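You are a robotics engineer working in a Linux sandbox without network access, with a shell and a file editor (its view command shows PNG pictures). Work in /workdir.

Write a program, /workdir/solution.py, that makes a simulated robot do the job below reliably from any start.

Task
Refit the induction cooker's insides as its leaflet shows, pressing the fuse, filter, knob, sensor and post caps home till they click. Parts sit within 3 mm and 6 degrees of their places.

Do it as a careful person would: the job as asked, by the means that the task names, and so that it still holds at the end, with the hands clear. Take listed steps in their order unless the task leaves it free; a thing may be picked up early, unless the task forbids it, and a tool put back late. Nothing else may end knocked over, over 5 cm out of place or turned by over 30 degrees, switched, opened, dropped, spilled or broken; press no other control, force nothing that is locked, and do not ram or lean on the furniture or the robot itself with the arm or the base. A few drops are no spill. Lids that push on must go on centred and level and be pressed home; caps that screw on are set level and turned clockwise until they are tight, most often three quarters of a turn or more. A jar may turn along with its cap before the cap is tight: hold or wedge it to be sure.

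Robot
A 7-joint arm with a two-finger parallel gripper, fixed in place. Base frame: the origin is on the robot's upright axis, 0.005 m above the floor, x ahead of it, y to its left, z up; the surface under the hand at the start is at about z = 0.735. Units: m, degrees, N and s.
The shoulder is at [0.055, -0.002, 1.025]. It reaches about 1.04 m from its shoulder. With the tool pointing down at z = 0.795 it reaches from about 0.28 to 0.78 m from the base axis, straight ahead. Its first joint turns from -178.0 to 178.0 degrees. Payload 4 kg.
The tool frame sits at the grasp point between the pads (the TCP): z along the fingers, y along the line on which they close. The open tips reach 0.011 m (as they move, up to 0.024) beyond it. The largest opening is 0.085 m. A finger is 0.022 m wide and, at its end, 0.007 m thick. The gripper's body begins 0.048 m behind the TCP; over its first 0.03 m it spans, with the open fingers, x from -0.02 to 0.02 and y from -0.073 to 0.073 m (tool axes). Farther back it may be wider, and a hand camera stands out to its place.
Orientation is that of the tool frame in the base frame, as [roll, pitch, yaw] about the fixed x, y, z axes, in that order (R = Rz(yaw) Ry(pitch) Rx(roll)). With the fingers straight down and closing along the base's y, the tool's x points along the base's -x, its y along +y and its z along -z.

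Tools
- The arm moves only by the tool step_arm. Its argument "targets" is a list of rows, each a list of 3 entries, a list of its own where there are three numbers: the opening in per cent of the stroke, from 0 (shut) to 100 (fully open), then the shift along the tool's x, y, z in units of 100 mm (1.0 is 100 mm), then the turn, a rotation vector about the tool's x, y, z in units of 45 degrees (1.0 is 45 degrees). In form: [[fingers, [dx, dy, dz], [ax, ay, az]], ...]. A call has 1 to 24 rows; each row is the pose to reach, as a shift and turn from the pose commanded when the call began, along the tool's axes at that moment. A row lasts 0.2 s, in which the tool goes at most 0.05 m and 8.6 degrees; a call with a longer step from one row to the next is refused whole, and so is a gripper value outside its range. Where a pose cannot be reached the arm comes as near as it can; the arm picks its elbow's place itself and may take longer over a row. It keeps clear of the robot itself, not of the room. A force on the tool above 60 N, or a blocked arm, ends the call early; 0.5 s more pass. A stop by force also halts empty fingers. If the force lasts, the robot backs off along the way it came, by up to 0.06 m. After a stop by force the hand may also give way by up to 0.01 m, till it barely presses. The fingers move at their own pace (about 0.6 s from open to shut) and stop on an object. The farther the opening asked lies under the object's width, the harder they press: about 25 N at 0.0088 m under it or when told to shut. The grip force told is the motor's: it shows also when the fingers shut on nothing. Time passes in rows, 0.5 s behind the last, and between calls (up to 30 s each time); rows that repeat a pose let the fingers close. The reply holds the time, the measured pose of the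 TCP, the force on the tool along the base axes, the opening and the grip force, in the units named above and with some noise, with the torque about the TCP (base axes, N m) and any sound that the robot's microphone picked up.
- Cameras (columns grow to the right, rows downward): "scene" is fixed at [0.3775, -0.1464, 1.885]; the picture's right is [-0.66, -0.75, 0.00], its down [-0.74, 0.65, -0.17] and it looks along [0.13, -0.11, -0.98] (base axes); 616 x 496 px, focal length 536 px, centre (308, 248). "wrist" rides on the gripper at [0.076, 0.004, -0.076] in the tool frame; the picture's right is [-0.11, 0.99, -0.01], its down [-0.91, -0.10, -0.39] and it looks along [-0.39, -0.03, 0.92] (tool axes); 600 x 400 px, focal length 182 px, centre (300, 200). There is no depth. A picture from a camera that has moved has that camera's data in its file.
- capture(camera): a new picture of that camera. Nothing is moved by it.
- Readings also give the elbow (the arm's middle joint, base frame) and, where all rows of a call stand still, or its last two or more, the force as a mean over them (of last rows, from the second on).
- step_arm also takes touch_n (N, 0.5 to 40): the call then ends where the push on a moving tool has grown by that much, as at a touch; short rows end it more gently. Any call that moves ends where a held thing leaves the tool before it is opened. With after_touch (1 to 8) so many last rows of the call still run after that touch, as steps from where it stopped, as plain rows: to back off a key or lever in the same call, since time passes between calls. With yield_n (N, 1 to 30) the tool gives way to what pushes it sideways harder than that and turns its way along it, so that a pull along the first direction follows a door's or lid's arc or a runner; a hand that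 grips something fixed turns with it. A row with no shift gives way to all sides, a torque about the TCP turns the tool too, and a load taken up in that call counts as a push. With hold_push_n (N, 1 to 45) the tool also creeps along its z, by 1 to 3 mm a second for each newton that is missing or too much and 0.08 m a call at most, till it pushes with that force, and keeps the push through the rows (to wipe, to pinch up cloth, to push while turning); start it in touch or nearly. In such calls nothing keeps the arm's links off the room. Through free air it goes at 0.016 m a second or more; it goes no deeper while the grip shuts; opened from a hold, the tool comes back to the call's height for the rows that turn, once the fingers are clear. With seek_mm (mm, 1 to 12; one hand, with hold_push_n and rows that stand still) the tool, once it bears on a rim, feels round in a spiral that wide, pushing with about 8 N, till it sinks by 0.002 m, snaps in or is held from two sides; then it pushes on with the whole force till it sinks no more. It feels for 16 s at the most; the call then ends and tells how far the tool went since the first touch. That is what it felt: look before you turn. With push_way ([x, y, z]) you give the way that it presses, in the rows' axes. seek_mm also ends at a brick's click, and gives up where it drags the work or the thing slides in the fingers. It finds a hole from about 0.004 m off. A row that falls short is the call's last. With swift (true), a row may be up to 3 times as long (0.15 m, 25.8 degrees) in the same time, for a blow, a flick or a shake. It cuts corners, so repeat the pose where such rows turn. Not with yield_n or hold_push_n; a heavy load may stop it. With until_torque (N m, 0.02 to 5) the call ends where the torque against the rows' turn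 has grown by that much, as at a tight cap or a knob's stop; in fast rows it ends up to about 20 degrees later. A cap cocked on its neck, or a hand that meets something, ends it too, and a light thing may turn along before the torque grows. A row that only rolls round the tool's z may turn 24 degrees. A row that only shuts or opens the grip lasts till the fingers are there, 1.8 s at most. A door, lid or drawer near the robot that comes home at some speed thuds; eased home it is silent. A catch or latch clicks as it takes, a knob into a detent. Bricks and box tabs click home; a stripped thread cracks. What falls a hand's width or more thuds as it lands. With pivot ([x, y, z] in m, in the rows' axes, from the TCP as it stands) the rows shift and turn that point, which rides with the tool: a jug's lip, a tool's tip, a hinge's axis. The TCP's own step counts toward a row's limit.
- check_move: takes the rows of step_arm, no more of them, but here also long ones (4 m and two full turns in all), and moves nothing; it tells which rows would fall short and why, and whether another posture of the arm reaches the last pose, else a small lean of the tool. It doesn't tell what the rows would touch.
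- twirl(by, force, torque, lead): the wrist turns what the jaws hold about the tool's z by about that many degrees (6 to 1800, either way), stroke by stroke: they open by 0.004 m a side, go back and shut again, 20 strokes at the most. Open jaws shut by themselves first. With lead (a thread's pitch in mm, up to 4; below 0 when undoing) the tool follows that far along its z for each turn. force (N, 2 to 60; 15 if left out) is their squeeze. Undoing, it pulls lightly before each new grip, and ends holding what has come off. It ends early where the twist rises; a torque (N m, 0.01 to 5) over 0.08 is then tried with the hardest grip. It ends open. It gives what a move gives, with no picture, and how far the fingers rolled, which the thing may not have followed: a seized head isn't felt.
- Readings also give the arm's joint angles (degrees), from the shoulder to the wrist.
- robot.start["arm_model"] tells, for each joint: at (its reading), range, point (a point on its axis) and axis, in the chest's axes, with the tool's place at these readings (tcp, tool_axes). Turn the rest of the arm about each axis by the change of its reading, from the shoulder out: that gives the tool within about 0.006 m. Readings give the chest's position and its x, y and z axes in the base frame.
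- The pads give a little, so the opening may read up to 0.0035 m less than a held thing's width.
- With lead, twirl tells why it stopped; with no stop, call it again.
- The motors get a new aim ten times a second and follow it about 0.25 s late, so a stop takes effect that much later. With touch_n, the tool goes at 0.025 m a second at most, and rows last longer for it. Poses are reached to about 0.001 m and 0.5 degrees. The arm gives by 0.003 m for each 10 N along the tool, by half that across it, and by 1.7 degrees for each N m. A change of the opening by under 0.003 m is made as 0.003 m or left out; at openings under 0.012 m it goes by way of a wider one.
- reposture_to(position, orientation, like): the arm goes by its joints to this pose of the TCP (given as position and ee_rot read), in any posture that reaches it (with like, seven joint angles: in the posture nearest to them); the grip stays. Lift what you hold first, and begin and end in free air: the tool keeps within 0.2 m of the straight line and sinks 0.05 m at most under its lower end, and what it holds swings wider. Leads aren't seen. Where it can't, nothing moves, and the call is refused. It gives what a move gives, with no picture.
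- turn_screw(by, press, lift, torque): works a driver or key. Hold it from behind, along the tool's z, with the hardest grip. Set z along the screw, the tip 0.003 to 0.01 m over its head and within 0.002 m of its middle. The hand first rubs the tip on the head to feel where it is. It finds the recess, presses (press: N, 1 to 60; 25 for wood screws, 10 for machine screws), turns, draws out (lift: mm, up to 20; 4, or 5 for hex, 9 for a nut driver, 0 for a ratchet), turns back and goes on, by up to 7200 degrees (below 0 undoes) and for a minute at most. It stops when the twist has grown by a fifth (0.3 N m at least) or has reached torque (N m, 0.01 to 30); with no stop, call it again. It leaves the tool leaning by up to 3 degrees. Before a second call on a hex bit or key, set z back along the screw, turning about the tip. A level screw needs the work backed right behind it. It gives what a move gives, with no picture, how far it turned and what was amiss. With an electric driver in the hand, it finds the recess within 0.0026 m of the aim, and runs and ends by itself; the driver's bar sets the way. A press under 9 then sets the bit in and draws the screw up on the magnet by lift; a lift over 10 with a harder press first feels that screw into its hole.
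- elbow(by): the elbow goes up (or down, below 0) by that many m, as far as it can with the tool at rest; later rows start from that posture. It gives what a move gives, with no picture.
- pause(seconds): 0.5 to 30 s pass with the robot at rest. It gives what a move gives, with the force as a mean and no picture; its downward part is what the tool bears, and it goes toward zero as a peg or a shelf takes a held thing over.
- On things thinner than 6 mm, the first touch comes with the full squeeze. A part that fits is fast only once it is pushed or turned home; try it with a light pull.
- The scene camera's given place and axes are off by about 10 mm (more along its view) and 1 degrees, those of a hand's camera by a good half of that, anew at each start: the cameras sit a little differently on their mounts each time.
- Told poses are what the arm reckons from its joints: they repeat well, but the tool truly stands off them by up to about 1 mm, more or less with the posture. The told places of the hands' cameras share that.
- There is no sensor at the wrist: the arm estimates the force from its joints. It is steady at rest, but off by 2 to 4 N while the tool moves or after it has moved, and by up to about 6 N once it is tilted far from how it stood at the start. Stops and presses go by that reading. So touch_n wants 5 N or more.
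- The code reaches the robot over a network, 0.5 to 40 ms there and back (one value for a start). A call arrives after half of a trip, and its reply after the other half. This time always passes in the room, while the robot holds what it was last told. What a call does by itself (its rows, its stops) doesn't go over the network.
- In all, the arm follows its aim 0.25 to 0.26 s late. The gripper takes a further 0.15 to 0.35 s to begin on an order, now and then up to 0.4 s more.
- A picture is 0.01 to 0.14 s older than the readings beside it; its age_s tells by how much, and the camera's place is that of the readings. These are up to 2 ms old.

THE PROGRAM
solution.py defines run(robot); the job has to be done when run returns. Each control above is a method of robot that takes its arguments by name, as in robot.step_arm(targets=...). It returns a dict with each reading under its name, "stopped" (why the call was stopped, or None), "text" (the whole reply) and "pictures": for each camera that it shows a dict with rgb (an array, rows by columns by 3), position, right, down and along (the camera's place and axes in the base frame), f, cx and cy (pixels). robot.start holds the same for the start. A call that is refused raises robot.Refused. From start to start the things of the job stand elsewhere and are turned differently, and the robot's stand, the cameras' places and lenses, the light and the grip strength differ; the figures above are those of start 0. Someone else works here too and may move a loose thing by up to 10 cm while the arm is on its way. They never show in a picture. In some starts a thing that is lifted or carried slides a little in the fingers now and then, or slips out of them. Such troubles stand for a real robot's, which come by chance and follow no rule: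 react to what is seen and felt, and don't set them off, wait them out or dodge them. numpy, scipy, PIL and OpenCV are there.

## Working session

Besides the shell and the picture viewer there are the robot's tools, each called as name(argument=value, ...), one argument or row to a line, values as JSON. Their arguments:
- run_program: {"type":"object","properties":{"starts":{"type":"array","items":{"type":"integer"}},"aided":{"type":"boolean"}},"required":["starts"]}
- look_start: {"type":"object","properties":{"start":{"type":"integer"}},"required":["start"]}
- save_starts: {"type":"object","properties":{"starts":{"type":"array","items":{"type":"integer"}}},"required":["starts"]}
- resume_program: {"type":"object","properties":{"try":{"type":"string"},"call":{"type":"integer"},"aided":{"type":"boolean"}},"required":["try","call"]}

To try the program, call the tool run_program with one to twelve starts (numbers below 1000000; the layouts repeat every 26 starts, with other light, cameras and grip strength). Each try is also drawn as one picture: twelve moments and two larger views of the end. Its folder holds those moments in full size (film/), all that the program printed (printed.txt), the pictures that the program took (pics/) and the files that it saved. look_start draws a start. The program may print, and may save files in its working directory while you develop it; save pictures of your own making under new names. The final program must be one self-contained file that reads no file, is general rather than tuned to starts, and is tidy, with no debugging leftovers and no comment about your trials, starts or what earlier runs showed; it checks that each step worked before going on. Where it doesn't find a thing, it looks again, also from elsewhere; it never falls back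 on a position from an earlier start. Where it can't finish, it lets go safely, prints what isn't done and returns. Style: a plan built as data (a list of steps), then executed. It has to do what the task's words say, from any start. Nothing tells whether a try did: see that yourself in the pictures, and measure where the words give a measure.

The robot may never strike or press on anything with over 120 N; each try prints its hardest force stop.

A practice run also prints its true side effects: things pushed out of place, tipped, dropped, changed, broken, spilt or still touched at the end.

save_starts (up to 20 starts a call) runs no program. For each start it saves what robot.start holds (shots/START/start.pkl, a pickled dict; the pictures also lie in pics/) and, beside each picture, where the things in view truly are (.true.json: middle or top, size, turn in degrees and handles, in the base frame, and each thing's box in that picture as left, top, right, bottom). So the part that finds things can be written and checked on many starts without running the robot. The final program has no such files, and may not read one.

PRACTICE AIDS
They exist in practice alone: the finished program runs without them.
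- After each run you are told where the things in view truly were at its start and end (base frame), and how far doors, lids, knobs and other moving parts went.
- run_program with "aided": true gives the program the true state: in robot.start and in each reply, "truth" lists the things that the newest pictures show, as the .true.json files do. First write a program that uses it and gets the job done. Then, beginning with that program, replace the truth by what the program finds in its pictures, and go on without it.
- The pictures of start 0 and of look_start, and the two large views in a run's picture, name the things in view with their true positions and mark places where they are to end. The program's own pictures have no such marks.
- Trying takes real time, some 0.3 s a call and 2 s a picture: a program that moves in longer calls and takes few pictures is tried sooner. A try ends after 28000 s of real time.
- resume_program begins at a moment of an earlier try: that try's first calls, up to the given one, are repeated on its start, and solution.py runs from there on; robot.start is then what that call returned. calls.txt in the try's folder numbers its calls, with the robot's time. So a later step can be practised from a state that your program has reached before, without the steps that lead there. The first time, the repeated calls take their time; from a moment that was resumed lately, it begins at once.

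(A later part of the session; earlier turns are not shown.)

```bash
cd /workdir && sed -n 400,770p src/f_job.py
```

```text
            return False
        bench.cooker = [rough := finds[0].body]
        note('rough', np.array(finds[0][1:3]), rough.middle, rough.scale)
        if not bench.fixtures:
            bench.find_leaflet(search)
        views = []
        for roll, lean, height, back in CHASSIS_VIEWS:
            middle = at(*rough.foot + height * UP, heading(rough.middle - SHOULDER) + roll)
            self.travel(middle @ at(-back) @ turned(x=180) @ turned(y=lean))
            views.append(self.look())
        learn_table(views[0], bench.table)
        for view in views[::-1]:
            lens_from_fingers(views)
            for find in Search([view]).find_any_size(CHASSIS, SIZES, partial(disc, rough.foot, 140))[:1]:
                chassis, support = lens_from_chassis(views, find.body)
                note('calibration', self.wrist.lens, chassis.pose[:3, 3], turn_of(chassis.pose), chassis.scale, support)
                if support > 0.36:
                    bench.cooker, bench.table, bench.scale = [chassis], chassis.pose[2, 3], chassis.scale
                    learn_cast(views[0], bench.others())
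                    return True
        return False

    def get_ready(self):
        """Measure the cameras, the table's height and the parts' size on the chassis; then find the parts."""
        bench = self.bench
        self.arm.reposture(HOME)
        self.arm.asked = STROKE
        if not any(map(self.calibrate, chain((self.overview() for _ in range(2)), self.lookouts()))):
            raise Trouble("the chassis was not found")
        view = self.overview()
        bench.mark_ground(bench.cooker[0])
        lens_from_known(view, bench.cooker[0])
        note('scene lens', self.scene.lens)
        bench.find_leaflet(Search([view], bench.cooker))
        learn_cast(view, bench.others())
        bench.survey(view)

    def look_at(self, spot, roll=0, aside=0):
        self.arm.asked = STROKE
        if self.arm.is_twisted:
            self.straighten()
        above = at(*spot + 70 * UP, heading(spot - SHOULDER) + roll)
        self.travel(above @ at(-10 if roll and not aside else -45, aside) @ turned(x=180) @ turned(y=12))
        return self.look()

    def locate(self, kind):
        """A loose part of this kind: a known one, or else one from new pictures."""
        bench, views = self.bench, []

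        def known():
            return next((b for b in bench.loose[::-1] if b.kind is kind), None)

        if not known():
            self.arm.asked = STROKE
            for view in self.lookouts():
                views.append(view)
                bench.survey(view, [kind], self.upset)
                if known():
                    break
        for view in views:
            if not known():
                bench.survey(view, [kind], True, 0.8)
        if not known():
            bench.decoys.clear()
            raise Trouble(f"the {kind.name} was not found")
        return known()

    def inspect(self, part):
        """Go over a loose part and find it from close by; if it may have moved or fallen, from three sides."""
        bench, views, fallen = self.bench, [], self.upset or not part.is_upright
        bench.forget(part)
        for rolls, radius, least in LOOKS[bool(self.mishaps or fallen):]:
            views += [self.look_at(part.foot, roll) for roll in rolls[len(views):]]
            area = partial(disc, np.r_[part.middle[:2], bench.table], radius)
            finds = bench.candidates(Search(views, bench.others()), part, area, fallen, 6)
            for find in finds[:1]:
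                note('inspect', np.array(find[:3]), find.body.middle - part.middle, find.body.pose[2, :3], true_offset(find.body, np.eye(3)))
                if find.score > least - 0.02 * self.mishaps and find.support > BORNE_OUT:
                    return bench.adopt(self.examine(find.body, part) if fallen else find.body)
        bench.decoys.append(part.middle)
        raise Trouble(f"the {part.kind.name} is not where it was seen")

    def examine(self, part, expected):
        """Look at a part aslant from four sides, to tell just how it lies."""
        bench = self.bench
        views = [self.look_at(part.foot, roll, aside) for roll, aside in grid((-45, 45), (-115, 115))]
        area = partial(disc, np.r_[part.middle[:2], bench.table], 10)
        search = Search(views, bench.others())
        for find in bench.candidates(search, expected, area, True, 3, [search.judge(part, part.play)])[:1]:
            part = find.body
            note('examine', np.array(find[:3]), part.pose[2, :3], true_offset(part, np.eye(3)))
        return right_end_up(part, views, bench.others()) if part.kind in (KNOB, CAP) else part

    def track_part(self, part, views):
        bench = self.bench
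        part.pose = fit([part], views, part.play, bench.others(part)).move @ part.pose
        support = fit([part], views[-1:], [0.01] * 6, bench.others(part), stages=((1,),)).support
        note('track', part.middle, support)
        if support < BORNE_OUT:
            raise Trouble(f"the {part.kind.name} does not lie as it was seen")

    def track_cooker(self, view):
        """Find the cooker in this view or else from elsewhere; True if it stands where it stood."""
        chassis, tool = self.bench.cooker[0], self.arm.pose
        before = chassis.corners
        if not any(self.bench.sight_cooker(v, self.in_hand()) for v in chain([view], self.lookouts())):
            raise Trouble("the cooker was not found again")
        return self.arm.pose is tool and norm(chassis.corners - before, axis=1).max() < 6

    def track_held(self, view):
        """Follow the part as it slides in the fingers; if it hangs askew, it has to be taken anew."""
        tool, others, (part,) = self.arm.pose, self.bench.others(), self.in_hand()
        level = at(yaw=heading(tool[:, 1]) - 90)
        if part.kind is COIL:  # its round hub may roll between the pads
            for along, windows in ((0.01, (8, 6, 4, 3)), (0.2, (2, 1.5, 1))):
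                part.pose = fit([part], [view], (along, *[0.01] * 4, 5), others, level, [windows]).move @ part.pose
        move, support = None, -1
        for sunk in (at(z=-depth) for depth in (0, 3, 6, 9)):
            trial = fit([part.posed(sunk @ part.pose)], [view], (0.01, 0.01, 2.5, 0.01, 3, 0.01), others, level)
            if trial.support > min(1.35 * support, support + 0.12):
                move, support = trial.move @ sunk, trial.support
        slide, tilt = apply(move, part.middle) - part.middle, norm(turn_of(move))
        note('held', slide[2], tilt, support, self.grip_support, self.arm.opening, true_offset(part, level[:3, :3]))
        leeway = 1 + 0.2 * self.mishaps
        if leeway * support < 0.45 * self.grip_support or tilt > leeway * (2.5 + 130 / part.radius):
            raise Trouble(f"the {part.kind.name} has slid in the fingers")
        if norm(slide) < 2.5:  # one view cannot tell a slight shift downward from one along the pads
            across = unit(np.cross(part.middle - view.eye, tool[:3, 1]))
            likely = np.square(SLIDE_SPREAD) * across
            slide = likely * (slide @ across) / (likely @ across + SIGHT_ERROR ** 2)
        self.held.pose = inv(tool) @ shifted(part.pose, slide)

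    # ---- handling

    def pick(self, part, hold):
        arm, bench = self.arm, self.bench
        arm.asked, self.aim = min(STROKE, hold.width + 30), part.pose @ hold.tool
        self.travel(self.aim)
        views = [self.look()]
        self.track_part(part, views)
        arm.asked = hold.opening
        self.move(raised(part.pose @ hold.tool, 26), 15)
        views.append(self.look())
        self.track_part(part, views)
        self.move(part.pose @ hold.tool, 4, touch_n=10)
        self.track_part(part, [views[-1], self.look()])
        self.upset = True
        arm.set_opening(0)
        note('width', arm.opening, hold.width)
        if not -4 < arm.opening - hold.width < 2.5:
            arm.set_opening(hold.opening)
            raise Trouble(f"the fingers did not close on the {part.kind.name}")
        bench.loose.remove(part)
        self.hold, self.held = hold, part.posed(squared_up(inv(arm.pose) @ part.pose, hold, part.kind))
        self.grip_support = fit(self.in_hand(), [self.look()], [0.3] * 6, bench.others()).support
        self.lift_off()

    def lift_off(self):
        """Lift the part; where the stretched arm is too weak for that, first draw it nearer."""
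        arm, bench, ground = self.arm, self.bench, self.arm.pose[2, 3]
        arm.line(raised(arm.pose, 12), 4)
        for _ in range(12):
            if arm.pose[2, 3] > ground + 6:
                return
            load = strain(arm.pose, self.held.kind.weight * bench.scale ** 3)
            if load < STRENGTH - 5:
                break
            bench.strength = min(bench.strength, load - 1)
            nearer = from_polar(*arm.polar - (0, 12, 0, 0, 0, 0))
            if any(a.is_near(b, 3) for a in self.moving(nearer) for b in bench.others()):
                break
            arm.line(nearer, 4)
        self.release()
        raise Trouble("the part could not be lifted")

    def release(self):
        """Let go of the part where it is, and draw the fingers off it."""
        (part,) = self.in_hand()
        self.arm.set_opening(self.hold.opening)
        self.held = None
        self.bench.loose.append(part)
        self.move(raised(self.arm.pose, 28), 6)

    def put_aside(self, layings):
        """Put the part down on the table, as nearly upright as the hold allows."""
        arm = self.arm
        choices = (self.bench.best_pose(self.hold, self.held, poses) for poses in layings)
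        goal = next((T @ inv(self.held.pose) for cost, T in choices if cost < np.inf), None)
        if goal is None:
            raise Trouble(f"there is no room to put the {self.held.kind.name} down")
        note('aside', polar(goal), (goal @ self.held.pose)[2, :3])
        self.travel(goal)
        self.move(raised(goal, 20), 12)
        for _ in range(3):  # the force reading is rough, so an early touch counts only if it recurs
            if arm.lower(goal) < 2:
                break
        self.held.pose = inv(arm.pose) @ goal @ self.held.pose
        self.release()

    def fetch(self, step):
        """Take up the step's part with a hold that suits its seat, if need be after setting it down anew."""
        bench = self.bench
        for _ in range(5):
            part = self.inspect(self.locate(step.kind))
            if part.is_upright or part.kind is FUSE:
                hold, _ = bench.choose(part, holds(part.kind, bench.scale, False), [bench.seats(step)])
                if hold:
                    return self.pick(part, hold)
            layings = bench.layings(step, part, self.overview())
            hold, poses = bench.choose(part, holds(part.kind, bench.scale, self.upset), layings)
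            if not hold:
                bench.forget(part)
                bench.decoys.append(part.middle)
                break
            self.pick(part, hold)
            self.put_aside([poses])
        raise Trouble(f"the hand cannot get at the {step.kind.name}")

    def set_in(self, step, goal):
        """Lower the part by touch, and push it on where it sticks; True if it has gone in."""
        arm = self.arm
        if step.click == CLIPPED:  # the clips' end stops leave it little room lengthwise
            height = arm.land(goal, self.bench.seat(step)[:3, 0])
            arm.press(PRESSES[:2 + self.mishaps])
        elif 2.5 < (height := arm.lower(goal)) < step.entry * self.bench.scale - 1:
            arm.push(12, rub=4)
            height = arm.pose[2, 3] - goal[2, 3]
            note('rubbed', (arm.pose - goal)[:3, 3], arm.force)
            arm.ease()
        if arm.opening < 0.5 * self.hold.width:
            raise Trouble(f"the {step.kind.name} slipped out")
        return arm.clicked if step.click == CLIPPED else height < (4 if step.click else 2.5)

    def insert(self, step):
        """Line the part up over its seat by sight and set it in, if need be a little to one side."""
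        bench, entry = self.bench, step.entry * self.bench.scale

        def tool(height):
            return bench.seat(step) @ at(z=height) @ turn @ inv(self.held.pose)

        for _ in range(3):
            cost, seat = bench.best_pose(self.hold, self.held, bench.seats(step))
            if cost == np.inf:
                raise Trouble("the hold does not suit the seat")
            turn, self.aim = inv(bench.seat(step)) @ seat, seat @ self.hold.tool
            self.travel(tool(entry + 12))
            self.track_held(view := self.look())
            if self.track_cooker(view):
                break
        if not any(self.arm.line(tool(entry + 7), 5, touch_n=force) for force in (10, 12, 14)):
            raise Trouble("something is in the way")
        for nudge in NUDGES:
            self.track_held(view := self.look())
            if not self.track_cooker(view):
                raise Trouble("the cooker has moved")
            aside = at(yaw=heading(self.arm.pose[:, 0]))[:3, :2] @ nudge
            self.move(shifted(tool(entry + 3), aside), 3)
            if self.set_in(step, shifted(tool(0), aside)):
                return
            self.move(tool(entry + (3 if step.click == CLIPPED else 7)), 4)  # clips could draw the board off its pins
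        raise Trouble(f"the {step.kind.name} does not go into its seat")

    def press_home(self, part):
        """Press on the part with the shut fingertips, harder and harder, till it clicks."""
        arm, bench = self.arm, self.bench
        goal = bench.pressing(part, arm.pose)
        arm.set_opening(0)
        if norm(turn_of(inv(arm.pose) @ goal)) > 3:
            self.travel(goal)
        for rub in (0, 6):
            self.move(raised(goal, 9), 6)
            arm.lower(goal)
            arm.press(PRESSES, rub)
            arm.line(raised(arm.pose, 28), 5)
            if arm.clicked:
                return
        self.balked = True
        raise Trouble(f"the {part.kind.name} did not click")

    def find_seated(self, step, from_here):
        """The step's part, if a view shows it on its seat; one that has yet to click may sit a little higher."""
        bench, lift = self.bench, 2 if step.click and not self.arm.clicked else 0.2
        views = (self.look_at(bench.seat(step)[:3, 3], roll) for roll in (0, 70))
        for view in chain([self.look()] if from_here else [], views):
            self.track_cooker(view)
            part = Body(step.kind, bench.seat(step), bench.scale)
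            elsewhere = [b for b in bench.loose if b.kind is not step.kind or not b.is_near(part, 1)]
            search = Search([view], bench.cooker + elsewhere)
            turning = (1, 1, 1, 1, 1, 0.001 if part.period == ROUND else 1)
            close, free = (search.judge(part, np.multiply(spread, turning))
                           for spread in ((0.5, 0.5, lift, 0.01, 0.01, 0.2), 3))
            off = norm(free.body.corners - part.corners, axis=1).max()
            note('seated', close.body.middle - part.middle, off, close.likeness, free.support, close.support)
            if (close.likeness > 0.45 and (close.support > BORNE_OUT or step.kind is CAP)
                    and (off < 3 + lift or close.support > 0.72 * free.support)):
                part.pose[:2] = close.body.pose[:2]
                bench.loose = elsewhere + [part]
                return part
        return None

    def check_seated(self, step):
        if part := self.find_seated(step, True):
            return part
        raise Trouble(f"the {step.kind.name} does not sit in its place")

    def empty_hand(self):
        """After a mishap: put down what the hand still holds, or note where it fell, and go up."""
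        bench = self.bench
        self.arm.pause()
        for part in self.in_hand():
            if self.arm.opening < 0.5 * self.hold.width:
                self.held = None
                bench.loose.append(part.posed(raised(part.pose, bench.table - part.foot[2])))
            else:
                self.put_aside(bench.layings(self.step, self.held, self.overview()))
        self.rise()

    def attempt(self, step):
        """Bring the step's part onto its seat, unless it is there already, and press it home if it clicks."""
        arm, bench = self.arm, self.bench
        self.empty_hand()
        part = self.upset and not self.balked and self.find_seated(step, False)
        self.balked = False
        if not part:
            if self.mishaps > 1:
                self.track_cooker(view := self.overview())
                bench.review(view)
            self.fetch(step)
            arm.clicked = False
            self.insert(step)
            self.release()
            part = self.check_seated(step)
        if step.click and not arm.clicked:
            self.press_home(part)
            arm.set_opening(self.hold.opening)
            part = self.check_seated(step)
        bench.loose.remove(part)
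        bench.cooker.append(part)

    def carry_out(self, step):
        self.step, self.upset, self.arm.clicked = step, False, False
        self.bench.decoys, self.bench.snags = [], []
        for self.mishaps in range(ATTEMPTS):
            self.aim = HOME
            try:
                return self.attempt(step)
            except (Trouble, self.robot.Refused) as trouble:
                note('TROUBLE', trouble)
                print(f"Mishap: {trouble}.")
                self.bench.snags.append(self.aim)
        raise Trouble(f"the {step.kind.name} could not be fitted")

    def withdraw(self):
        with suppress(Trouble, self.robot.Refused):
            self.empty_hand()
        with suppress(Trouble, self.robot.Refused):
            self.travel(PARKED)


def run(robot):
    fitter, steps = Fitter(robot), list(PLAN)
    try:
        fitter.get_ready()
        while steps:
            note('=====', steps[0].kind.name)
            fitter.carry_out(steps[0])
            steps.pop(0)
        print("All parts are fitted.")
    except (Trouble, robot.Refused) as trouble:
        print(f"Stopped, as {trouble}. Not done: {', '.join(step.kind.name for step in steps)}.")
    fitter.withdraw()
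```

```bash
cd /workdir && cat src/b_models.py; cat dev/hooks.py dev/short.py dev/fz.sh
```

```text
# ---------------------------------------------------------------- the cooker's parts, at nominal size

COLOURS = dict(table=(146, 129, 99), black=(48, 45, 41), slate=(68, 65, 59), white=(212, 204, 186), green=(52, 90, 52),
               lime=(58, 142, 72), navy=(58, 76, 110), blue=(72, 108, 150), red=(175, 54, 48), yellow=(190, 158, 36),
               copper=(110, 50, 18), brass=(150, 115, 36), wood=(135, 94, 56), metal=(160, 155, 141), hole=(36, 33, 30),
               grey=(100, 98, 90))
POSTS = ((-88, 33), (88, 33), (0, -81))
COIL_Y = 9
FIN_PITCH = 6.89
FUSE_HEIGHT = 13.2
BOTH = (-1, 1)


def pin(x, y, r, z0, z1, taper):
    return [rod(x, y, r, z0, z1 - taper, "metal", n=16), rod(x, y, r, z1 - taper, z1, "metal", 0.6 * r, n=16)]


def eyelet(x, y):
    return [rod(x, y, 4.75, 2, 2, "white"), rod(x, y, 3, 2.02, 2.02, "hole")]


def underside(r, colour):
    return moved(turned(x=180), rod(0, 0, r, 0, 0, colour))


def chassis_shape():
    solids = [box(0, 0, 240, 280, 4, 8, "slate"), box(0, 138.6, 240, 2.8, 8, 29.7, "slate"),
              box(0, -138.6, 234.4, 2.8, 8, 16.7, "slate"), box(0, 0, 160, 200, 0, 4, "slate")]
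    solids += [rod(x, y, 5.4, 8, 14, "slate", n=16) for x in (-85, 0, 85) for y in (58, 118)]
    solids += [box(x, -117, 3.6, 23.6, 8, 13.8, "slate") for x in (-35, 45)]
    for k in BOTH:
        solids += [box(118.6 * k, -1.4, 2.8, 277.2, 8, 23.7, "slate"), rod(68 * k, -117, 5.4, 8, 14, "slate", n=16),
                   box(55 + 24.45 * k, -35, 2.1, 28.8, 8, 17, "white"),
                   box(55, -35 + 15.45 * k, 51, 2.1, 8, 17, "white")]
        solids += pin(85 * k, 58, 2.5, 14, 23, 2) + pin(68 * k, -117, 2.5, 14, 23, 2)
        solids += pin(-55 + 22.5 * k, -35 + 22.5 * k, 2, 8, 22, 1.5)
    for x, y in POSTS:
        solids += [rod(x, y, 6.9, 8, 18, "slate", n=16)] + pin(x, y, 3.5, 18, 60, 3)
    return Shape(solids)


def power_board_shape():
    solids = [box(0, 0, 190, 80, 0, 2, "green"), box(12, 18, 29.6, 17.6, 2, 27.3, "black"),
              box(12, -16, 29.6, 17.6, 2, 27.3, "black"), rod(62, 19, 13.6, 2, 16.4, "copper"),
              box(-48, -21, 11.8, 9.8, 2, 12.6, "yellow"), box(-71, -20.2, 17.7, 7.6, 2, 5.3, "black"),
              rod(-28, -22, 3, 2, 13.6, "metal", n=16), rod(85.8, 25.7, 4.6, 2, 16.6, "metal", n=16),
              rod(85.6, 7.5, 3.3, 2, 13.8, "metal", n=16)]
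    for k in BOTH:
        solids += eyelet(85 * k, -30) + pin(-50 + 33 * k, 16, 1.9, 2, 13.6, 1.5)
        solids += [box(58 + 14 * k, -16, 5.8, 10.4, 2, 6.4, "brass"), box(58 + 21.1 * k, -16, 2.6, 7, 2, 11, "brass")]
        solids += [box(58 + 14 * k, -16 + 6.5 * j, 5.8, 2.6, 2, 13, "brass") for j in BOTH]
    return Shape(solids)


def display_board_shape():
    solids = [box(0, 0, 150, 30, 0, 2, "navy"), box(-8, 0, 41.7, 17.6, 2, 15.9, "metal"),
              box(-8, 0, 41.6, 17.5, 15.9, 15.9, "black"), box(45, 0, 11.6, 11.6, 2, 8, "metal"),
              rod(45, 0, 2.9, 8, 17, "metal", n=16), rod(45, 0, 2.9, 17, 19, "metal", 2, n=16)]
    for k in BOTH:
        solids += eyelet(68 * k, 0) + [box(-47.5 + 6.5 * k, 0, 5.5, 5.5, 2, 5, "metal")]
    return Shape(solids)


def coil_shape():
    solids = [rod(0, 0, 74.9, 0, 4.7, "black", n=48), rod(0, 0, 70, 4.7, 8, "copper", n=48),
              rod(0, 0, 22.5, 8, 8, "black"), rod(0, 0, 15.9, 4.7, 17.6, "black"), rod(0, 0, 6.2, 17.6, 17.6, "hole")]
    for x, y in POSTS:
        r = np.hypot(x, y - COIL_Y)
        ear = prism(np.vstack([arc(r, 0, 10, -90, 90, 9), [(72, 10), (72, -10)]]), 0, 4.7, "black")
        solids += moved(at(yaw=heading((x, y - COIL_Y))), ear, rod(r, 0, 4.1, 4.7, 4.7, "hole"))
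    for a in range(30, 360, 60):
        solids += moved(at(yaw=a), box(45, 0, 58, 2.8, 8, 8.6, "black"))
    return Shape(solids)


def heat_sink_shape():
    return Shape([box(0, 0, 77.7, 35.9, 0, 3.9, "metal", 2)] + [rod(33 * k, 0, 2.5, 3.9, 3.9, "hole") for k in BOTH]
                 + [box(FIN_PITCH * (k - 3.5), 0, 1.5, 35.8, 3.9, 24.9, "metal") for k in range(8)])


def fan_shape():
    return Shape([box(0, 0, 55.8, 55.8, 0, 17.8, "black", 3.9), rod(0, 0, 24.9, 17.8, 17.8, "hole"),
                  rod(0, 0, 9, 17.82, 17.82, "red")]
                 + [rod(22.5 * k, 22.5 * j, 2.5, 17.8, 17.8, "hole") for k in BOTH for j in BOTH], 0.7)


def fuse_shape():
    return Shape(moved(turned(y=90), rod(0, 0, 4.8, -10, 10, "white"), rod(0, 0, 4.8, 10, 18.8, "metal"),
                       rod(0, 0, 4.8, -18.8, -10, "metal")), 0.5)


def cradle_shape():
    return Shape([box(0, 0, 50, 36, 0, 3.8, "wood")]
                 + [box(15 * k, 7 * j, 5.8, 2.7, 3.8, 13, "wood") for k in BOTH for j in BOTH])


def loaded_cradle_shape():
    return Shape(cradle_shape().solids + moved(at(z=FUSE_HEIGHT), *fuse_shape().solids))


def sensor_shape():
    return Shape([rod(0, 0, 5.3, 0, 8.2, "metal"), rod(0, 0, 11, 8.2, 15.5, "white"),
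                  rod(0, 0, 11, 15.5, 18, "white", 10.1), rod(0, 0, 6, 18, 18, "metal"), *underside(5.3, "white")], 0.5)


def filter_shape():
    return Shape([box(0, 0, 43.6, 25.7, 0, 23.8, "yellow")], 0.7)


def knob_shape():
    return Shape([rod(0, 0, 12.8, 0, 14.8, "red"), *underside(3.4, "hole")], 0.5)


def sleeve_shape():
    return Shape([rod(0, 0, 7.9, 0, 27.8, "blue"), rod(0, 0, 4, 27.8, 27.8, "hole")], 0.5)


def cap_shape():
    return Shape([rod(0, 0, 8.3, 0, 14.8, "lime"), *underside(4, "hole")], 0.5)


def leaflet_shape():
    rhombus = np.array([(-35, -12), (11, -27), (35, 12), (-10, 27)])
    card = [box(0, 150, 400, 290, -3, 0, "white"), box(113.5, 49, 56, 64, 0, 0, "black"),
            prism(1.3 * rhombus + (-38, 52), 0, 0, "black"), prism(rhombus + (-154, 213), 0, 0, "black")]
    card += [prism(rhombus + spot, 0, 0, "grey")
             for spot in ((-154, 45), (-154, 130), (0, 130), (77, 130), (-77, 213), (154, 213))]
    card += [box(*spot, 72, 58, 0, 0, "grey") for spot in ((-77, 130), (154, 130), (0, 213), (77, 213))]
    return Shape(moved(turned(x=59), *card), 2)


def fingertip(opening):
    """How far the fingers reach beyond the TCP."""
    return np.sqrt(57.5 ** 2 - (opening / 2 - 5.7) ** 2) - 33.3


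def plate(outline, half_width):
    """A piece of the gripper with this outline in the tool's y and z."""
    return moved(turned(y=90) @ at(yaw=90), prism(np.array(outline), -half_width, half_width, "black"))


def link(a, b, half_width, r=6):
    way = heading(b - a)
    return plate(np.vstack([arc(*b, r, way - 90, way + 90, 5), arc(*a, r, way + 90, way + 270, 5)]), half_width)


@lru_cache(100)
def hand_shape(opening):
    y, z = opening / 2, fingertip(opening)
    swing = heading((y - 5.7, z + 33.3)) - 57.3
    root, inner, outer, drive = np.array([(13, -77.9), (y + 7.9, z - 44.5), (y + 25.8, z - 50.6), (30.6, -83.9)])
    knuckle = arc(*drive, 32.1, swing, swing, 1)[0]
    finger = (plate([(y, z), (y, z - 37.2), (y + 6.6, z - 37.2), (y + 6.6, z)], 11)
              + plate([(y + 6, z - 6.9), (y + 6, z - 40), (y + 13.4, z - 40), (y + 13.1, z - 6.9)], 7.5)
              + link(inner, outer, 7.5) + link(inner, root, 12.2) + link(root + 0.66 * (inner - root), root, 17)
              + link(outer, knuckle, 12) + link(drive, knuckle, 10, 8))
    palm = [box(0, 0, 60, 76, -90, -63, "black", 16), rod(0, 0, 42, -150, -90, "black", n=12),
            rod(0, 0, 50, -350, -150, "black", n=12)]
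    cameras = [box(80, 0, 56, 56, -110, -52, "black"), box(55, 0, 60, 100, -200, -110, "black")]
    return Shape(finger + moved(at(yaw=180), *finger) + palm + cameras)


# ---------------------------------------------------------------- the job

# A grip: its middle, the lowest height for the fingertips, the direction they close in, the width they hold,
# and the least lean of the hand (upright pads could jam between the fuse's end caps).
Grip = namedtuple("Grip", "x y z yaw width lean", defaults=[0])
# A kind of part looks the same after a turn by its period; round parts are tried at every ROUND degrees.
# Its doubt is how much better than others it has to match a picture: it may have look-alikes, or the table's colour.
Kind = namedtuple("Kind", "name shape period grips weight doubt", defaults=[1, 0])
ROUND = 15

CHASSIS = Kind("chassis", chassis_shape(), 360, ())
LEAFLET = Kind("leaflet", leaflet_shape(), 360, ())
CRADLE = Kind("fuse rest", cradle_shape(), 180, ())
LOADED_CRADLE = Kind("fuse on its rest", loaded_cradle_shape(), 180, ())
POWER_BOARD = Kind("power board", power_board_shape(), 360,
                   (Grip(12, 1, 7, 90, 52), Grip(12, 18, 8, 0, 30), Grip(12, -16, 14, 0, 30)), 3)
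HEAT_SINK = Kind("heat sink", heat_sink_shape(), 180, (Grip(0, 0, 13, 90, 36), Grip(0, 0, 14.5, 0, 50)), doubt=-0.2)
FUSE = Kind("fuse", fuse_shape(), 180, (Grip(0, 0, -3.3, 90, 9.6, 18),))
FILTER = Kind("filter", filter_shape(), 180, (Grip(0, 0, 12, 90, 26), Grip(0, 0, 12, 0, 44)))
FAN = Kind("fan", fan_shape(), 90, (Grip(0, 0, 5, 90, 56),))
DISPLAY = Kind("display board", display_board_shape(), 360, (Grip(-5, 0, 4.5, 90, 18), Grip(-8, 0, 6.5, 0, 42)))
KNOB = Kind("knob", knob_shape(), ROUND, (Grip(0, 0, 3, 90, 25.6),))
SLEEVE = Kind("sleeve", sleeve_shape(), ROUND, (Grip(0, 0, 12, 90, 16),))
COIL = Kind("coil", coil_shape(), 360, tuple(Grip(0, 0, 9.8, yaw, 32) for yaw in range(0, 180, ROUND)), 8)
SENSOR = Kind("heat sensor", sensor_shape(), ROUND, (Grip(0, 0, 9.7, 90, 22),), doubt=0.1)
CAP = Kind("post cap", cap_shape(), ROUND, (Grip(0, 0, 3, 90, 16.6),))

# A step: the part, what it goes on, its seat there, the height above the seat at which they meet, and how it is
# made to click: not at all, pressed from above once it is let go, or clipped in while it is still held.
Step = namedtuple("Step", "kind host seat entry click")
LAID, PRESSED, CLIPPED = range(3)
PLAN = [
    Step(POWER_BOARD, CHASSIS, at(0, 88, 14), 9, LAID),
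    Step(HEAT_SINK, POWER_BOARD, at(-50, 16, 2), 12, LAID),
    Step(FUSE, POWER_BOARD, at(58, -16, 11.2), 5, CLIPPED),
    Step(FILTER, CHASSIS, at(55, -35, 8), 9, PRESSED),
    Step(FAN, CHASSIS, at(-55, -35, 8), 14, LAID),
    Step(DISPLAY, CHASSIS, at(0, -117, 14), 9, LAID),
    Step(KNOB, DISPLAY, at(45, 0, 9.1), 10, PRESSED),
    *[Step(SLEEVE, CHASSIS, at(x, y, 18), 42, LAID) for x, y in POSTS],
    Step(COIL, CHASSIS, at(0, COIL_Y, 46), 14, LAID),
    Step(SENSOR, COIL, at(0, 0, 9.6), 8, PRESSED),
    *[Step(CAP, CHASSIS, at(x, y, 51), 9, PRESSED) for x, y in POSTS],
]


# ---- development hooks
import pickle, time, traceback
np.set_printoptions(precision=2, suppress=True, linewidth=200)
LOG = open('log.txt', 'w'); JOINTS = open('joints.txt', 'w'); SHOTS = []; CALLS = [0]
KINDS = {k.name: k for k in list(globals().values()) if isinstance(k, Kind)}
NAMES = {id(k.shape): k.name for k in KINDS.values()}
def note(*a):
    print('[%d %.0f]' % (CALLS[0], time.process_time()), *[('%.3f' % x if isinstance(x, float) else x) for x in a], file=LOG, flush=True)
class Spy:
    def __init__(s, r): s.r = r; s.start = r.start; s.Refused = r.Refused; s.bench = None
    def __getattr__(s, n):
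        f = getattr(s.r, n)
        def g(**k):
            CALLS[0] += 1
            r = f(**k)
            if n == 'capture':
                F = FIT[0]; b = F.bench; cam = getattr(F, k['camera']); dump = lambda l: [(x.kind.name, x.pose.copy(), x.scale) for x in l]
                p = dict(r['pictures'][k['camera']]); del p['rgb']
                SHOTS.append(dict(call=CALLS[0], camera=k['camera'], picture=p, truth=r.get('truth'), lens=cam.lens.copy(), tones=cam.tones.copy(), tool=F.arm.pose.copy(), opening=F.arm.opening,
                                  cooker=dump(b.cooker), loose=dump(b.loose), fixtures=dump(b.fixtures), held=dump([F.held] if F.held else []), table=b.table))
            else:
                extra = {x: r[x] for x in r if x not in s.start and x not in ('text', 'stopped', 'pictures', 'truth', 'mean force', 'stops so far') and 'stopped in' not in x and 'joints allow' not in x}
                print(CALLS[0], n, r['joint angles'], r['position'], file=JOINTS, flush=True)
                if extra or r.get('stopped'): note('   >>', n, {x: k[x] for x in k if x not in ('targets', 'push_way')}, str(r.get('stopped')).split('the force on the tool changed')[0][:200], extra)
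            return r
        return g

TRUE = {'cooker chassis': CHASSIS, 'power board': POWER_BOARD, 'heat sink': HEAT_SINK, 'cooling fan': FAN, 'display board': DISPLAY, 'induction coil': COIL, 'blue sleeve': SLEEVE, 'ceramic fuse': FUSE, 'mains filter': FILTER, 'red dial knob': KNOB, 'heat sensor': SENSOR, 'green post cap': CAP}
def true_offset(part, R):
    c = [o for o in SHOTS[-1]['truth'] or [] if TRUE.get(o['name']) is part.kind]
    o = min(c, key=lambda o: norm(np.array(o['centre']) * 1000 - part.middle), default=None)
    return o and ((np.array(o['centre']) * 1000 - part.middle) @ R, o.get('tilt')) or ''
FIT = []
_init, _run = Fitter.__init__, run
def _new(self, robot): FIT.append(self); _init(self, robot)
Fitter.__init__ = _new
def run(robot):
    try: _run(Spy(robot))
    except Exception:
        note(traceback.format_exc()); print(traceback.format_exc()[-300:])
    pickle.dump(SHOTS, open('shots.pkl', 'wb'))
del PLAN[3:]
ATTEMPTS = 4
COUNTS = {SLEEVE.name: 3, CAP.name: 3}
Bench.missing = lambda self, kind: COUNTS.get(kind.name, 1) - sum(b.kind is kind for b in self.others())
for r in "$@"; do echo == $r; awk '/===== fuse/{p=1} /===== filter/{p=0} p' $r/log.txt | awk '/lowered/{p=1} p' | sed -E 's/^\[[0-9]+ [0-9]+\] //' | awk '/^shoved/{printf "%s:%.1f/%.0fN ", $2,$3,$5; s=1; next} /^pressed/{printf "P%s z%s ", $2, $6; s=1; next} {if(s)print ""; s=0; print}' | cut -c1-250; done
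```

```bash
cd /workdir && diff /tmp/src_shove/e_arm.py src/e_arm.py; diff /tmp/src_shove/f_job.py src/f_job.py; ls runs | tail -30; sh dev/fz.sh runs/053_* | grep -v "touch_n\|^cooker" | head -150
```

```text
11d10
< PRESSES = (16, 26, 33, 39, 45, 45)
117a117,125
>     def land(self, goal, way):
>         """Lower the tool, and again while it comes down off its aim along a level way; gives the height left."""
>         height = self.lower(goal)
>         for _ in range(4):
>             if abs((self.pose - goal)[:3, 3] @ way) > 0.35 and height > 3.3 and not self.clicked:
>                 self.line(raised(goal, height + 4), 3)
>                 height = self.lower(goal)
>         return height
> 
124,128d131
<     def bear_down(self, force, shifts):
<         """Keep up a push straight down through these shifts."""
<         way = -unit(give(self.pose)) @ self.pose[:3, :3]
<         self.follow([shifted(self.pose, shift) for shift in shifts], hold_push_n=force, push_way=way.tolist())
< 
130a134
>         along, way = at(yaw=heading(self.pose[:, 0]))[:3, 0], -unit(give(self.pose))
132c136,137
<         self.bear_down(force, np.outer(rub * swings, at(yaw=heading(self.pose[:, 0]))[:3, 0]))
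---
>         self.follow([shifted(self.pose, rub * swing * along) for swing in swings],
>                     hold_push_n=force, push_way=(way @ self.pose[:3, :3]).tolist())
141,151d145
< 
<     def shove_and_press(self, shift, force):
<         """Slide what the hand bears on by a level shift, as far as this force takes it, and press it down there."""
<         start, way, asked, gone = self.pose, unit(shift), 0, 0
<         while asked < 50 and gone < norm(shift) and (self.unloaded - self.force) @ way < force and not self.clicked:
<             self.bear_down(force / 2, [3 * way] * 5)
<             asked, gone = asked + 3, (self.pose - start)[:3, 3] @ way
<             note('shoved', asked, gone, self.pose[2, 3], (self.unloaded - self.force) @ way)
<         self.press(PRESSES[:3])
<         self.line(shifted(self.pose, ((self.pose - start)[:3, 3] @ way - asked) * way), 4)
<         note('relaxed', (self.pose - start)[:3, 3] @ way, self.force - self.unloaded)
51a52
>             cost += abs(lean) + 100 * (kind is FUSE and lean < 0)  # a low camera would see the fuse end on
54c55
<             found += [Hold(tool, grip.width, grip.width + margin, cost + abs(lean)) for tool in tools
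---
>             found += [Hold(tool, grip.width, grip.width + margin, cost) for tool in tools
299,300c300
< # Lengthwise shoves for a fuse that rides on an end stop of its clips: how far, and how hard.
< SHOVES = ((4, 15), (-10, 15), (10, 26), (-10, 26))
---
> PRESSES = (16, 26, 33, 39, 45, 45)
621,622c621,622
<         height = arm.lower(goal)
<         if step.click == CLIPPED:
---
>         if step.click == CLIPPED:  # the clips' end stops leave it little room lengthwise
>             height = arm.land(goal, self.bench.seat(step)[:3, 0])
624,627c624
<             for length, force in SHOVES:  # pulling it back out of the clips could lift the board
<                 if height < 8 and not arm.clicked:
<                     arm.shove_and_press(length * self.bench.seat(step)[:3, 0], force)
<         elif 2.5 < height < step.entry * self.bench.scale - 1:
---
>         elif 2.5 < (height := arm.lower(goal)) < step.entry * self.bench.scale - 1:
662c659
<             self.move(tool(entry + 7), 4)
---
>             self.move(tool(entry + (3 if step.click == CLIPPED else 7)), 4)  # clips could draw the board off its pins
041_start52
041_start54
042_start13002
042_start13270
042_start13531
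042_start13792
042_start14053
042_start14314
042_start14575
042_start14836
042_start15097
042_start15358
042_start15619
042_start15880
043_start14314
044_start14314
045_start14314
046_start14314
047_start14314
048_start14314
049_start14314
050_start14314
051_start14314
052_start14314
052_start52
052_start61
053_start14314
053_start52
053_start56
053_start61
== runs/053_start14314
lowered [-0.45  0.12  4.62] -0.100
P16 z786.3] P26 z786.3] 
held -0.650 5.389 0.440 0.498 9.300 (array([-0.13,  0.19,  0.77]), 12)
lowered [-0.09  0.13  1.84] 1.700
P16 z786.2] P26 z786.1] 
held 0.533 7.259 0.474 0.498 9.300 (array([0.44, 0.25, 1.47]), 11)
lowered [-0.05 -0.19  2.07] 2.300
P16 z786.4] P26 z786.2] 
held 0.348 7.396 0.510 0.498 9.300 (array([ 0.41, -0.45,  0.37]), 11)
lowered [-0.04 -0.68  1.83] 2.700
P16 z785.7] 
   >> step_arm {'hold_push_n': 26} None {'heard': 'snap'}
P26 z783.8] 
seated [ 0.92 -0.19  0.03] 1.294 0.787 0.619 0.609
== runs/053_start52
lowered [ 0.35 -0.07  4.86] 1.700
P16 z788.8] P26 z786.3] 
held 0.512 7.431 0.566 0.562 10.400 (array([-0.64, -0.19,  1.35]), 9)
lowered [-0.17 -0.02  3.07] 4.300
P16 z786.5] P26 z786.4] 
held -0.229 6.408 0.541 0.562 10.400 (array([-0.13, -0.01,  1.22]), 9)
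lowered [-0.54 -0.12  3.07] 5.500
P16 z786.3] P26 z786.2] 
held 0.466 7.079 0.553 0.562 10.400 (array([-0.79, -0.32,  1.37]), 8)
lowered [-0.13  0.13  3.2 ] 3.600
P16 z786. 
   >> step_arm {'hold_push_n': 26} None {'heard': 'snap'}
P26 z783.4] 
seated [ 0.07  0.12 -0.02] 2.207 0.822 0.695 0.668
== runs/053_start56
lowered [-0.49 -0.53  5.83] 1.900
lowered [-0.09  0.07  5.53] 0.800
   >> step_arm {'hold_push_n': 16} None {'heard': 'snap'}
P16 z783.2] 
seated [-0.    0.05 -0.09] 2.157 0.861 0.814 0.782
== runs/053_start61
lowered [ 0.05 -0.35  6.56] -0.400
P16 z787.9] P26 z785.3] 
held -1.300 6.375 0.448 0.557 9.900 (array([-0.31, -0.66, -1.56]), 12)
lowered [0.01 0.06 4.27] 2.800
P16 z785.1] P26 z785.1] 
held 0.126 7.380 0.474 0.557 9.900 (array([ 0.52,  0.22, -0.67]), 12)
lowered [ 0.19 -0.42  4.21] 2.800
P16 z785.2] P26 z785.2] 
held 0.472 4.589 0.384 0.557 9.900 (array([ 0.5 ,  0.09, -0.74]), 12)
lowered [0.29 0.14 4.  ] 1.900
P16 z784.9] P26 z784.9] 
held -0.282 7.178 0.471 0.557 9.900 (array([ 0.29, -0.52, -1.33]), 12)
lowered [-0.01 -0.52  4.18] 0.900
P16 z785. P26 z785. 
held 2.829 3.897 0.411 0.557 9.900 (array([ 0.12, -0.46, -1.67]), 12)
lowered [-0.02 -0.34  6.84] 1.600
P16 z784.9] P26 z784.9] 
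held 2.077 6.442 0.374 0.557 9.900 (array([ 0.21,  0.1 , -3.57]), 11)
lowered [-0.09 -0.59  5.9 ] 1.800
lowered [ 0.11 -0.09  6.6 ] 2.200
P16 z784.9] P26 z784.9] 
held -3.131 6.481 0.478 0.557 9.900 (array([ 0.13,  0.21, -4.31]), 12)
lowered [ 0.24 -0.25  3.19] 1.700
P16 z784.6] P26 z784.6] 
TROUBLE the fuse does not go into its seat
aside [-69.08 537.97 760.26 -35.92 -21.   -28.99] [ 0. -0.  1.]
lowered [ 0.04 -0.48  3.04] 1.500
lowered [-0.06 -0.28  3.04] 0.100
lowered [0.44 0.12 2.84] -0.700
seated [-0.59  0.12  0.83] 3.217 0.414 0.466 0.430
straighten [-152.5, 31.1, -68.5, 88.4, 29.1, 80.7, -27.8]
seated [-0.87  0.58  0.95] 2.949 0.534 0.400 0.277
inspect [1.44 0.71 0.72] [0.39 0.82 0.  ] [0. 0. 1.] (array([-0.39,  0.18,  0.31]), 0)
examine [1.36 0.68 0.68] [-0.    0.01  1.  ] (array([-0.17,  0.29, -0.98]), 0)
hold 95.696 18 ((np.float64(10.171519495588667), np.float64(20.17151949558867), 36), array([-69.  , 537.2 , 761.51, -35.57, -21.63, -28.89]))
track [ 250.27 -509.09  738.98] 0.669
track [ 250.34 -509.28  738.98] 0.725
track [ 250.39 -509.31  738.98] 0.708
width 9.900 10.172
held 0.242 3.474 0.414 0.689 9.900 (array([ 0.02, -0.37, -0.51]), 11)
held -0.096 4.627 0.522 0.689 9.900 (array([ 0.77, -0.05, -0.69]), 11)
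lowered [-0.14  0.55  4.92] -0.300
P16 z782.8] P26 z782.6] P33 z782.5] 
held -0.741 2.384 0.554 0.689 9.900 (array([ 0.49,  0.19, -0.42]), 11)
lowered [-0.45  0.22  0.99] 1.400
P16 z782.6] P26 z782.7] P33 z782.6] 
held 0.491 4.711 0.471 0.689 9.900 (array([ 0.16,  0.13, -0.39]), 11)
lowered [0.29 0.46 0.99] 2.000
P16 z782.5] P26 z782.4] P33 z782.4] 
held -0.131 3.935 0.504 0.689 9.900 (array([ 0.46, -0.55, -0.41]), 11)
lowered [-0.23 -0.06  1.56] -0.600
P16 z783.1] P26 z782.8] P33 z782.8] 
held -1.012 2.649 0.533 0.689 9.900 (array([ 0.84, -0.04, -0.81]), 11)
lowered [ 0.38 -0.21  1.16] 2.100
P16 z782.7] P26 z782.5] P33 z782.4] 
held -0.829 2.789 0.516 0.689 9.900 (array([ 0.37, -0.53, -1.14]), 10)
lowered [0.08 0.15 2.27] 0.600
P16 z784. P26 z783.9] P33 z783.6] 
held -1.163 3.086 0.548 0.689 9.900 (array([ 0.64, -0.59, -1.2 ]), 10)
lowered [ 0.18 -0.07  1.94] 3.400
P16 z783.7] P26 z783.6] P33 z783.4] 
held 0.300 4.953 0.515 0.689 9.900 (array([ 0.58, -0.85, -1.12]), 10)
lowered [ 0.35 -0.3   1.09] 0.700
P16 z782.6] P26 z782.5] P33 z782.6] 
TROUBLE the fuse does not go into its seat
aside [-69.74 528.65 760.22  39.74  22.97 -27.63] [0. 0. 1.]
lowered [-0.12  0.65  2.08] -0.600
lowered [0.08 1.15 2.18] 1.600
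lowered [-0.12  0.75  2.18] -0.500
seated [ 0.66 -0.39 -1.19] 2.414 0.535 0.464 0.358
pressing 12.519
lowered [-0.1   0.24 -6.55] 0.000
P16 z777.8] P26 z777.5] P33 z777.4] P39 z777.3] P45 z777.5] P45 z777.5] 
lowered [-0.2  -0.66 -6.05] 1.200
P16 z778.3] P26 z777.8] P33 z777.6] P39 z777.5] P45 z777.4] P45 z777.6] 
TROUBLE the fuse did not click
inspect [0.92 0.72 0.29] [-74.6  -60.66   6.92] [-0.  0.  1.] (array([ -80.4 , -180.  ,  -28.62]), 0)
TROUBLE the fuse is not where it was seen
```

```bash
cd /workdir && sh dev/fz.sh runs/052_* runs/051_* runs/050_* runs/049_* | grep -v "touch_n\|^cooker" | head -120; cat dev/fu9.py | head -60
```

```text
== runs/052_start14314
lowered [0.   0.15 4.81] 0.800
P16 z785.9] P26 z785.8] 3:0.1/5N 6:0.2/8N 9:0.4/10N 12:6.4/8N P16 z785.8] P26 z785.7] P33 z785.7] 
relaxed 9.977 [1.5 2.6 5.1]
3:1.2/-2N 6:4.2/-2N 9:5.5/0N 12:7.0/2N 15:7.1/5N 18:7.1/8N 21:7.2/10N 24:10.3/10N P16 z784.3] P26 z784.1] P33 z784.2] 
relaxed 12.932 [1.  2.7 2.8]
3:0.8/5N 6:1.1/7N 9:1.2/10N 12:1.4/13N 15:1.5/15N 18:2.7/18N 21:3.5/19N 24:6.6/19N 27:28.3/1N P16 z784.1] P26 z780.7] P33 z780.5] 
relaxed 29.282 [1.  0.6 2.3]
3:0.1/1N 6:0.1/3N 9:0.1/6N 12:0.6/9N 15:0.9/12N 18:1.0/14N 21:5.3/14N 24:5.5/17N 27:11.6/12N P16 z783.1] P26 z783.1] P33 z783. 
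relaxed 18.526 [-0.3  0.7  3.8]
held -7.481 2.998 0.355 0.499 9.300 (array([-0.2 , -0.22,  2.32]), 32)
TROUBLE the cooker has moved
aside [-16.41 545.08 771.66  91.41 -29.89  -0.74] [0. 0. 1.]
lowered [ 0.12  0.09 -0.76] 1.000
seated [-0.46  0.96  2.01] 2.055 0.097 0.433 0.424
seated [ 0.21  0.15 -3.31] 4.940 0.156 0.327 0.265
inspect [1.43 0.83 0.59] [ 0.43 -1.6  -0.01] [-0. -0.  1.] (array([0.57, 0.6 , 0.19]), 1)
examine [1.42 0.81 0.62] [-0.  0.  1.] (array([0.46, 0.9 , 0.16]), 1)
hold 87.564 18 ((np.float64(9.305709624068324), np.float64(19.305709624068324), 30), array([-16.64, 544.85, 765.09, -87.64, -29.97,  -1.24]))
track [ 580.44 -161.83  741.84] 0.684
track [ 580.51 -161.94  741.84] 0.651
track [ 580.63 -161.73  741.84] 0.590
width 9.300 9.306
held 1.480 2.654 0.447 0.485 9.300 (array([ 1.49, -0.27,  0.05]), 10)
held -0.504 0.377 0.459 0.485 9.300 (array([ 0.15, -0.23,  0.36]), 11)
lowered [-0.16  0.11  3.34] -1.900
   >> step_arm {'hold_push_n': 16} None {'heard': 'snap'}
P16 z785.4] 
seated [ 0.06 -0.05 -0.05] 1.090 0.823 0.649 0.637
== runs/052_start52
lowered [-0.45  0.09  4.78] 0.200
P16 z789.1] P26 z786.9] 3:0.2/3N 6:1.1/5N 9:3.7/5N 12:7.2/6N P16 z786.7] P26 z786.6] P33 z786.5] 
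relaxed 10.012 [ 0.4  0.8 -0.8]
3:0.2/3N 6:1.5/4N 9:2.5/7N 12:5.5/8N 15:8.0/9N 18:11.8/8N P16 z786.2] P26 z786.2] P33 z786.1] 
relaxed 14.599 [-2.7  0.1  0.7]
3:0.3/2N 6:0.4/4N 9:1.3/6N 12:4.1/8N 15:7.3/8N 18:10.3/7N P16 z785.6] P26 z785.6] P33 z785.5] 
relaxed 15.026 [ 2.1 -0.7  0.9]
3:0.1/2N 6:1.5/5N 9:1.5/8N 12:4.6/8N 15:8.6/8N 18:9.7/8N 21:16.6/5N P16 z785.1] P26 z785.1] P33 z785.1] 
relaxed 16.535 [-1.7  0.   1.9]
held 1.396 5.741 0.611 0.525 10.100 (array([-0.45, -0.35,  2.6 ]), 6)
lowered [-0.33 -0.08  2.64] 1.900
P16 z785.3] P26 z785. 3:1.2/3N 6:1.3/5N 9:3.8/7N 12:5.9/8N P16 z785.2] P26 z785.2] P33 z785.1] 
relaxed 9.268 [0.1 1.9 0.7]
3:0.3/2N 6:1.4/5N 9:4.0/5N 12:6.3/6N 15:11.5/4N P16 z785. P26 z785. P33 z784.9] 
relaxed 11.534 [-0.9  1.6  2.4]
3:0.3/3N 6:0.9/5N 9:1.2/8N 12:5.2/9N 15:7.7/9N 18:11.2/7N P16 z784.5] P26 z784.4] P33 z784.3] 
relaxed 15.383 [1.5 1.8 0.1]
3:0.2/1N 6:0.8/2N 9:1.7/5N 12:4.2/7N 15:8.6/6N 18:10.7/9N P16 z784.2] P26 z784.2] P33 z784.1] 
relaxed 14.112 [-1.2  0.9  2.9]
held 2.920 6.617 0.584 0.525 10.400 (array([-0.1 , -0.54,  3.66]), 6)
lowered [0.14 1.06 4.9 ] 0.000
P16 z784.4] P26 z784.2] 3:1.1/3N 6:2.0/5N 9:4.6/6N P16 z784.4] P26 z784.3] P33 z784.2] 
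relaxed 8.809 [0.4 3.8 0.2]
3:0.1/2N 6:1.8/4N 9:4.0/6N 12:6.8/6N 15:9.6/6N 18:13.0/6N P16 z783.9] P26 z783.8] P33 z783.7] 
relaxed 14.120 [-0.7  0.5  2. ]
3:1.3/2N 6:1.3/5N 9:4.2/7N 12:6.9/8N 15:9.4/8N 18:12.4/8N P16 z783.5] P26 z783.5] P33 z783.4] 
relaxed 18.331 [ 1.8  2.3 -1.2]
3:0.2/1N 6:1.2/4N 9:1.6/7N 12:4.3/7N 15:7.9/6N 18:10.5/8N P16 z782.7] P26 z781.7] P33 z781.4] 
relaxed 14.130 [-1.2  0.2  0.9]
held 1.184 2.393 0.583 0.525 10.400 (array([-0.4 , -0.25,  1.93]), 2)
lowered [-0.66  0.05  2.76] -0.500
P16 z783.7] P26 z781.8] 3:0.6/3N 6:2.6/5N 9:5.2/6N P16 z781.7] P26 z781.6] P33 z781.5] 
relaxed 7.342 [ 0.4  2.6 -0.5]
3:0.8/1N 6:2.5/4N 9:4.2/5N 12:7.7/4N 15:10.6/5N P16 z781.8] P26 z781.6] P33 z781.5] 
relaxed 11.309 [-1.5 -0.2  2.7]
3:0.6/1N 6:1.3/5N 9:1.3/8N 12:4.9/7N 15:8.0/7N 18:11.2/7N P16 z781.9] P26 z781.8] P33 z781.7] 
relaxed 16.583 [ 1.3  1.8 -1.3]
3:0.5/1N 6:2.0/4N 9:3.9/5N 12:6.8/6N 15:9.6/6N 18:12.3/7N P16 z781.3] P26 z781.1] P33 z781.1] 
relaxed 16.274 [-0.1  0.2  0.4]
held 0.735 0.860 0.550 0.525 10.400 (array([ 0.18, -0.48,  1.56]), 1)
lowered [-1.34 -0.16  9.7 ] -0.600
P16 z784.2] P26 z781.5] 
held 1.262 1.641 0.572 0.525 10.400 (array([-0.08, -0.65,  2.08]), 1)
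lowered [-0.47  0.12  3.62] 1.000
P16 z784.3] P26 z781.8] 3:0.0/1N 6:3.2/1N 9:6.0/1N P16 z781.7] P26 z781.6] P33 z781.5] 
relaxed 7.512 [-2.1  1.2  0.6]
3:1.3/4N 6:1.3/6N 9:5.5/8N 12:6.8/9N 15:10.5/9N P16 z781.7] P26 z781.5] P33 z781.3] 
relaxed 12.714 [-3.6 -1.  -0.6]
3:1.3/-1N 6:1.3/2N 9:3.7/3N 12:7.2/4N 15:10.0/5N 18:12.2/4N P16 z781.6] P26 z781.6] P33 z781.4] 
relaxed 18.414 [-0.7  1.  -1. ]
3:-0.3/3N 6:1.1/6N 9:2.2/9N 12:4.2/10N 15:8.4/9N 18:11.0/11N P16 z781.4] P26 z781.2] P33 z781.1] 
relaxed 15.571 [-3.8 -1.9  1.9]
held -1.175 1.923 0.428 0.525 10.400 (array([-1.15, -0.47,  1.01]), 2)
lowered [ 0.01 -0.28 10.41] -0.100
P16 z782.7] P26 z781.6] 
held 0.432 0.509 0.614 0.525 10.400 (array([-0.5 , -0.65,  1.81]), 1)
lowered [-0.45  0.02  3.1 ] -1.900
P16 z783.9] P26 z781.3] 3:0.4/4N 6:1.6/6N 9:4.6/6N P16 z781.5] 
   >> step_arm {'hold_push_n': 26} None {'heard': 'snap'}
P26 z781.3] 
relaxed 5.779 [ 1.6  3.  -2.1]
seated [0.56 0.62 0.04] 3.123 0.832 0.672 0.662
== runs/052_start61
lowered [-0.47 -0.57  4.89] 0.800
P16 z787.1] P26 z784.6] 3:1.1/5N 6:4.2/3N P16 z784.7] P26 z784.6] P33 z784.6] 
relaxed 4.315 [ 0.6 -1.7  3.3]
3:0.9/3N 6:2.9/6N 9:5.5/5N 12:8.0/6N 15:10.9/6N P16 z784.6] P26 z784.6] P33 z784.3] 
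relaxed 10.633 [-0.9  0.1  5.6]
3:0.9/5N 6:2.3/6N 9:5.2/10N 
   >> step_arm {'hold_push_n': 13.0} None {'heard': 'snap'}
12:7.6/10N 
relaxed 9.295 [-1.  -1.8  2.9]
seated [ 0.18  0.47 -0.04] 1.586 0.752 0.691 0.664
== runs/051_start14314
== runs/050_start14314
== runs/049_start14314
exec(open('/workdir/dev/common.py').read())
import re
R=[]
for d in sys.argv[1:]:
    txt=open(d+'/log.txt').read().split('=====')[3]; S=load_shots(d); J={int(l.split()[0]):np.array(eval(l[l.rindex('['):]))*1000 for l in open(d+'/joints.txt')}
    for m in list(re.finditer(r'\[(\d+) \d+\] lowered \[(.*?)\]',txt))[:8]:
        call=int(m[1]); err=np.array(m[2].split(),float); ax=S[-1]['cooker'][1][1][:3,0]; g=J[call]-err
        R.append([(J[call-k]-g)@ax for k in (3,2,1,0)]+[(J[call+1]-g)@ax])
R=np.array(R); print(R.std(0)); print(np.corrcoef(R.T)); print(R[abs(R[:,3])>.5])
for d,calls in (('runs/036_start51',3),('runs/037_start56',3)):
    txt=open(d+'/log.txt').read().split('=====')[3]; S=load_shots(d)
    for m in list(re.finditer(r'\[(\d+) \d+\] lowered',txt)):
        s=[x for x in S if x['call']<int(m[1])][-1]; B=shot_bodies(s,'cooker'); v=shot_view(s)
        f=fit([B[1]],[v],(1,1,5,2,3,1),[B[0],B[2]]+shot_bodies(s,'held')); p=apply(B[1].frame,(58,-16,11.2)); print(d,apply(f.move,p)-p,f.support)awk: fatal: cannot open file `runs/050_start14314/log.txt' for reading: No such file or directory
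```

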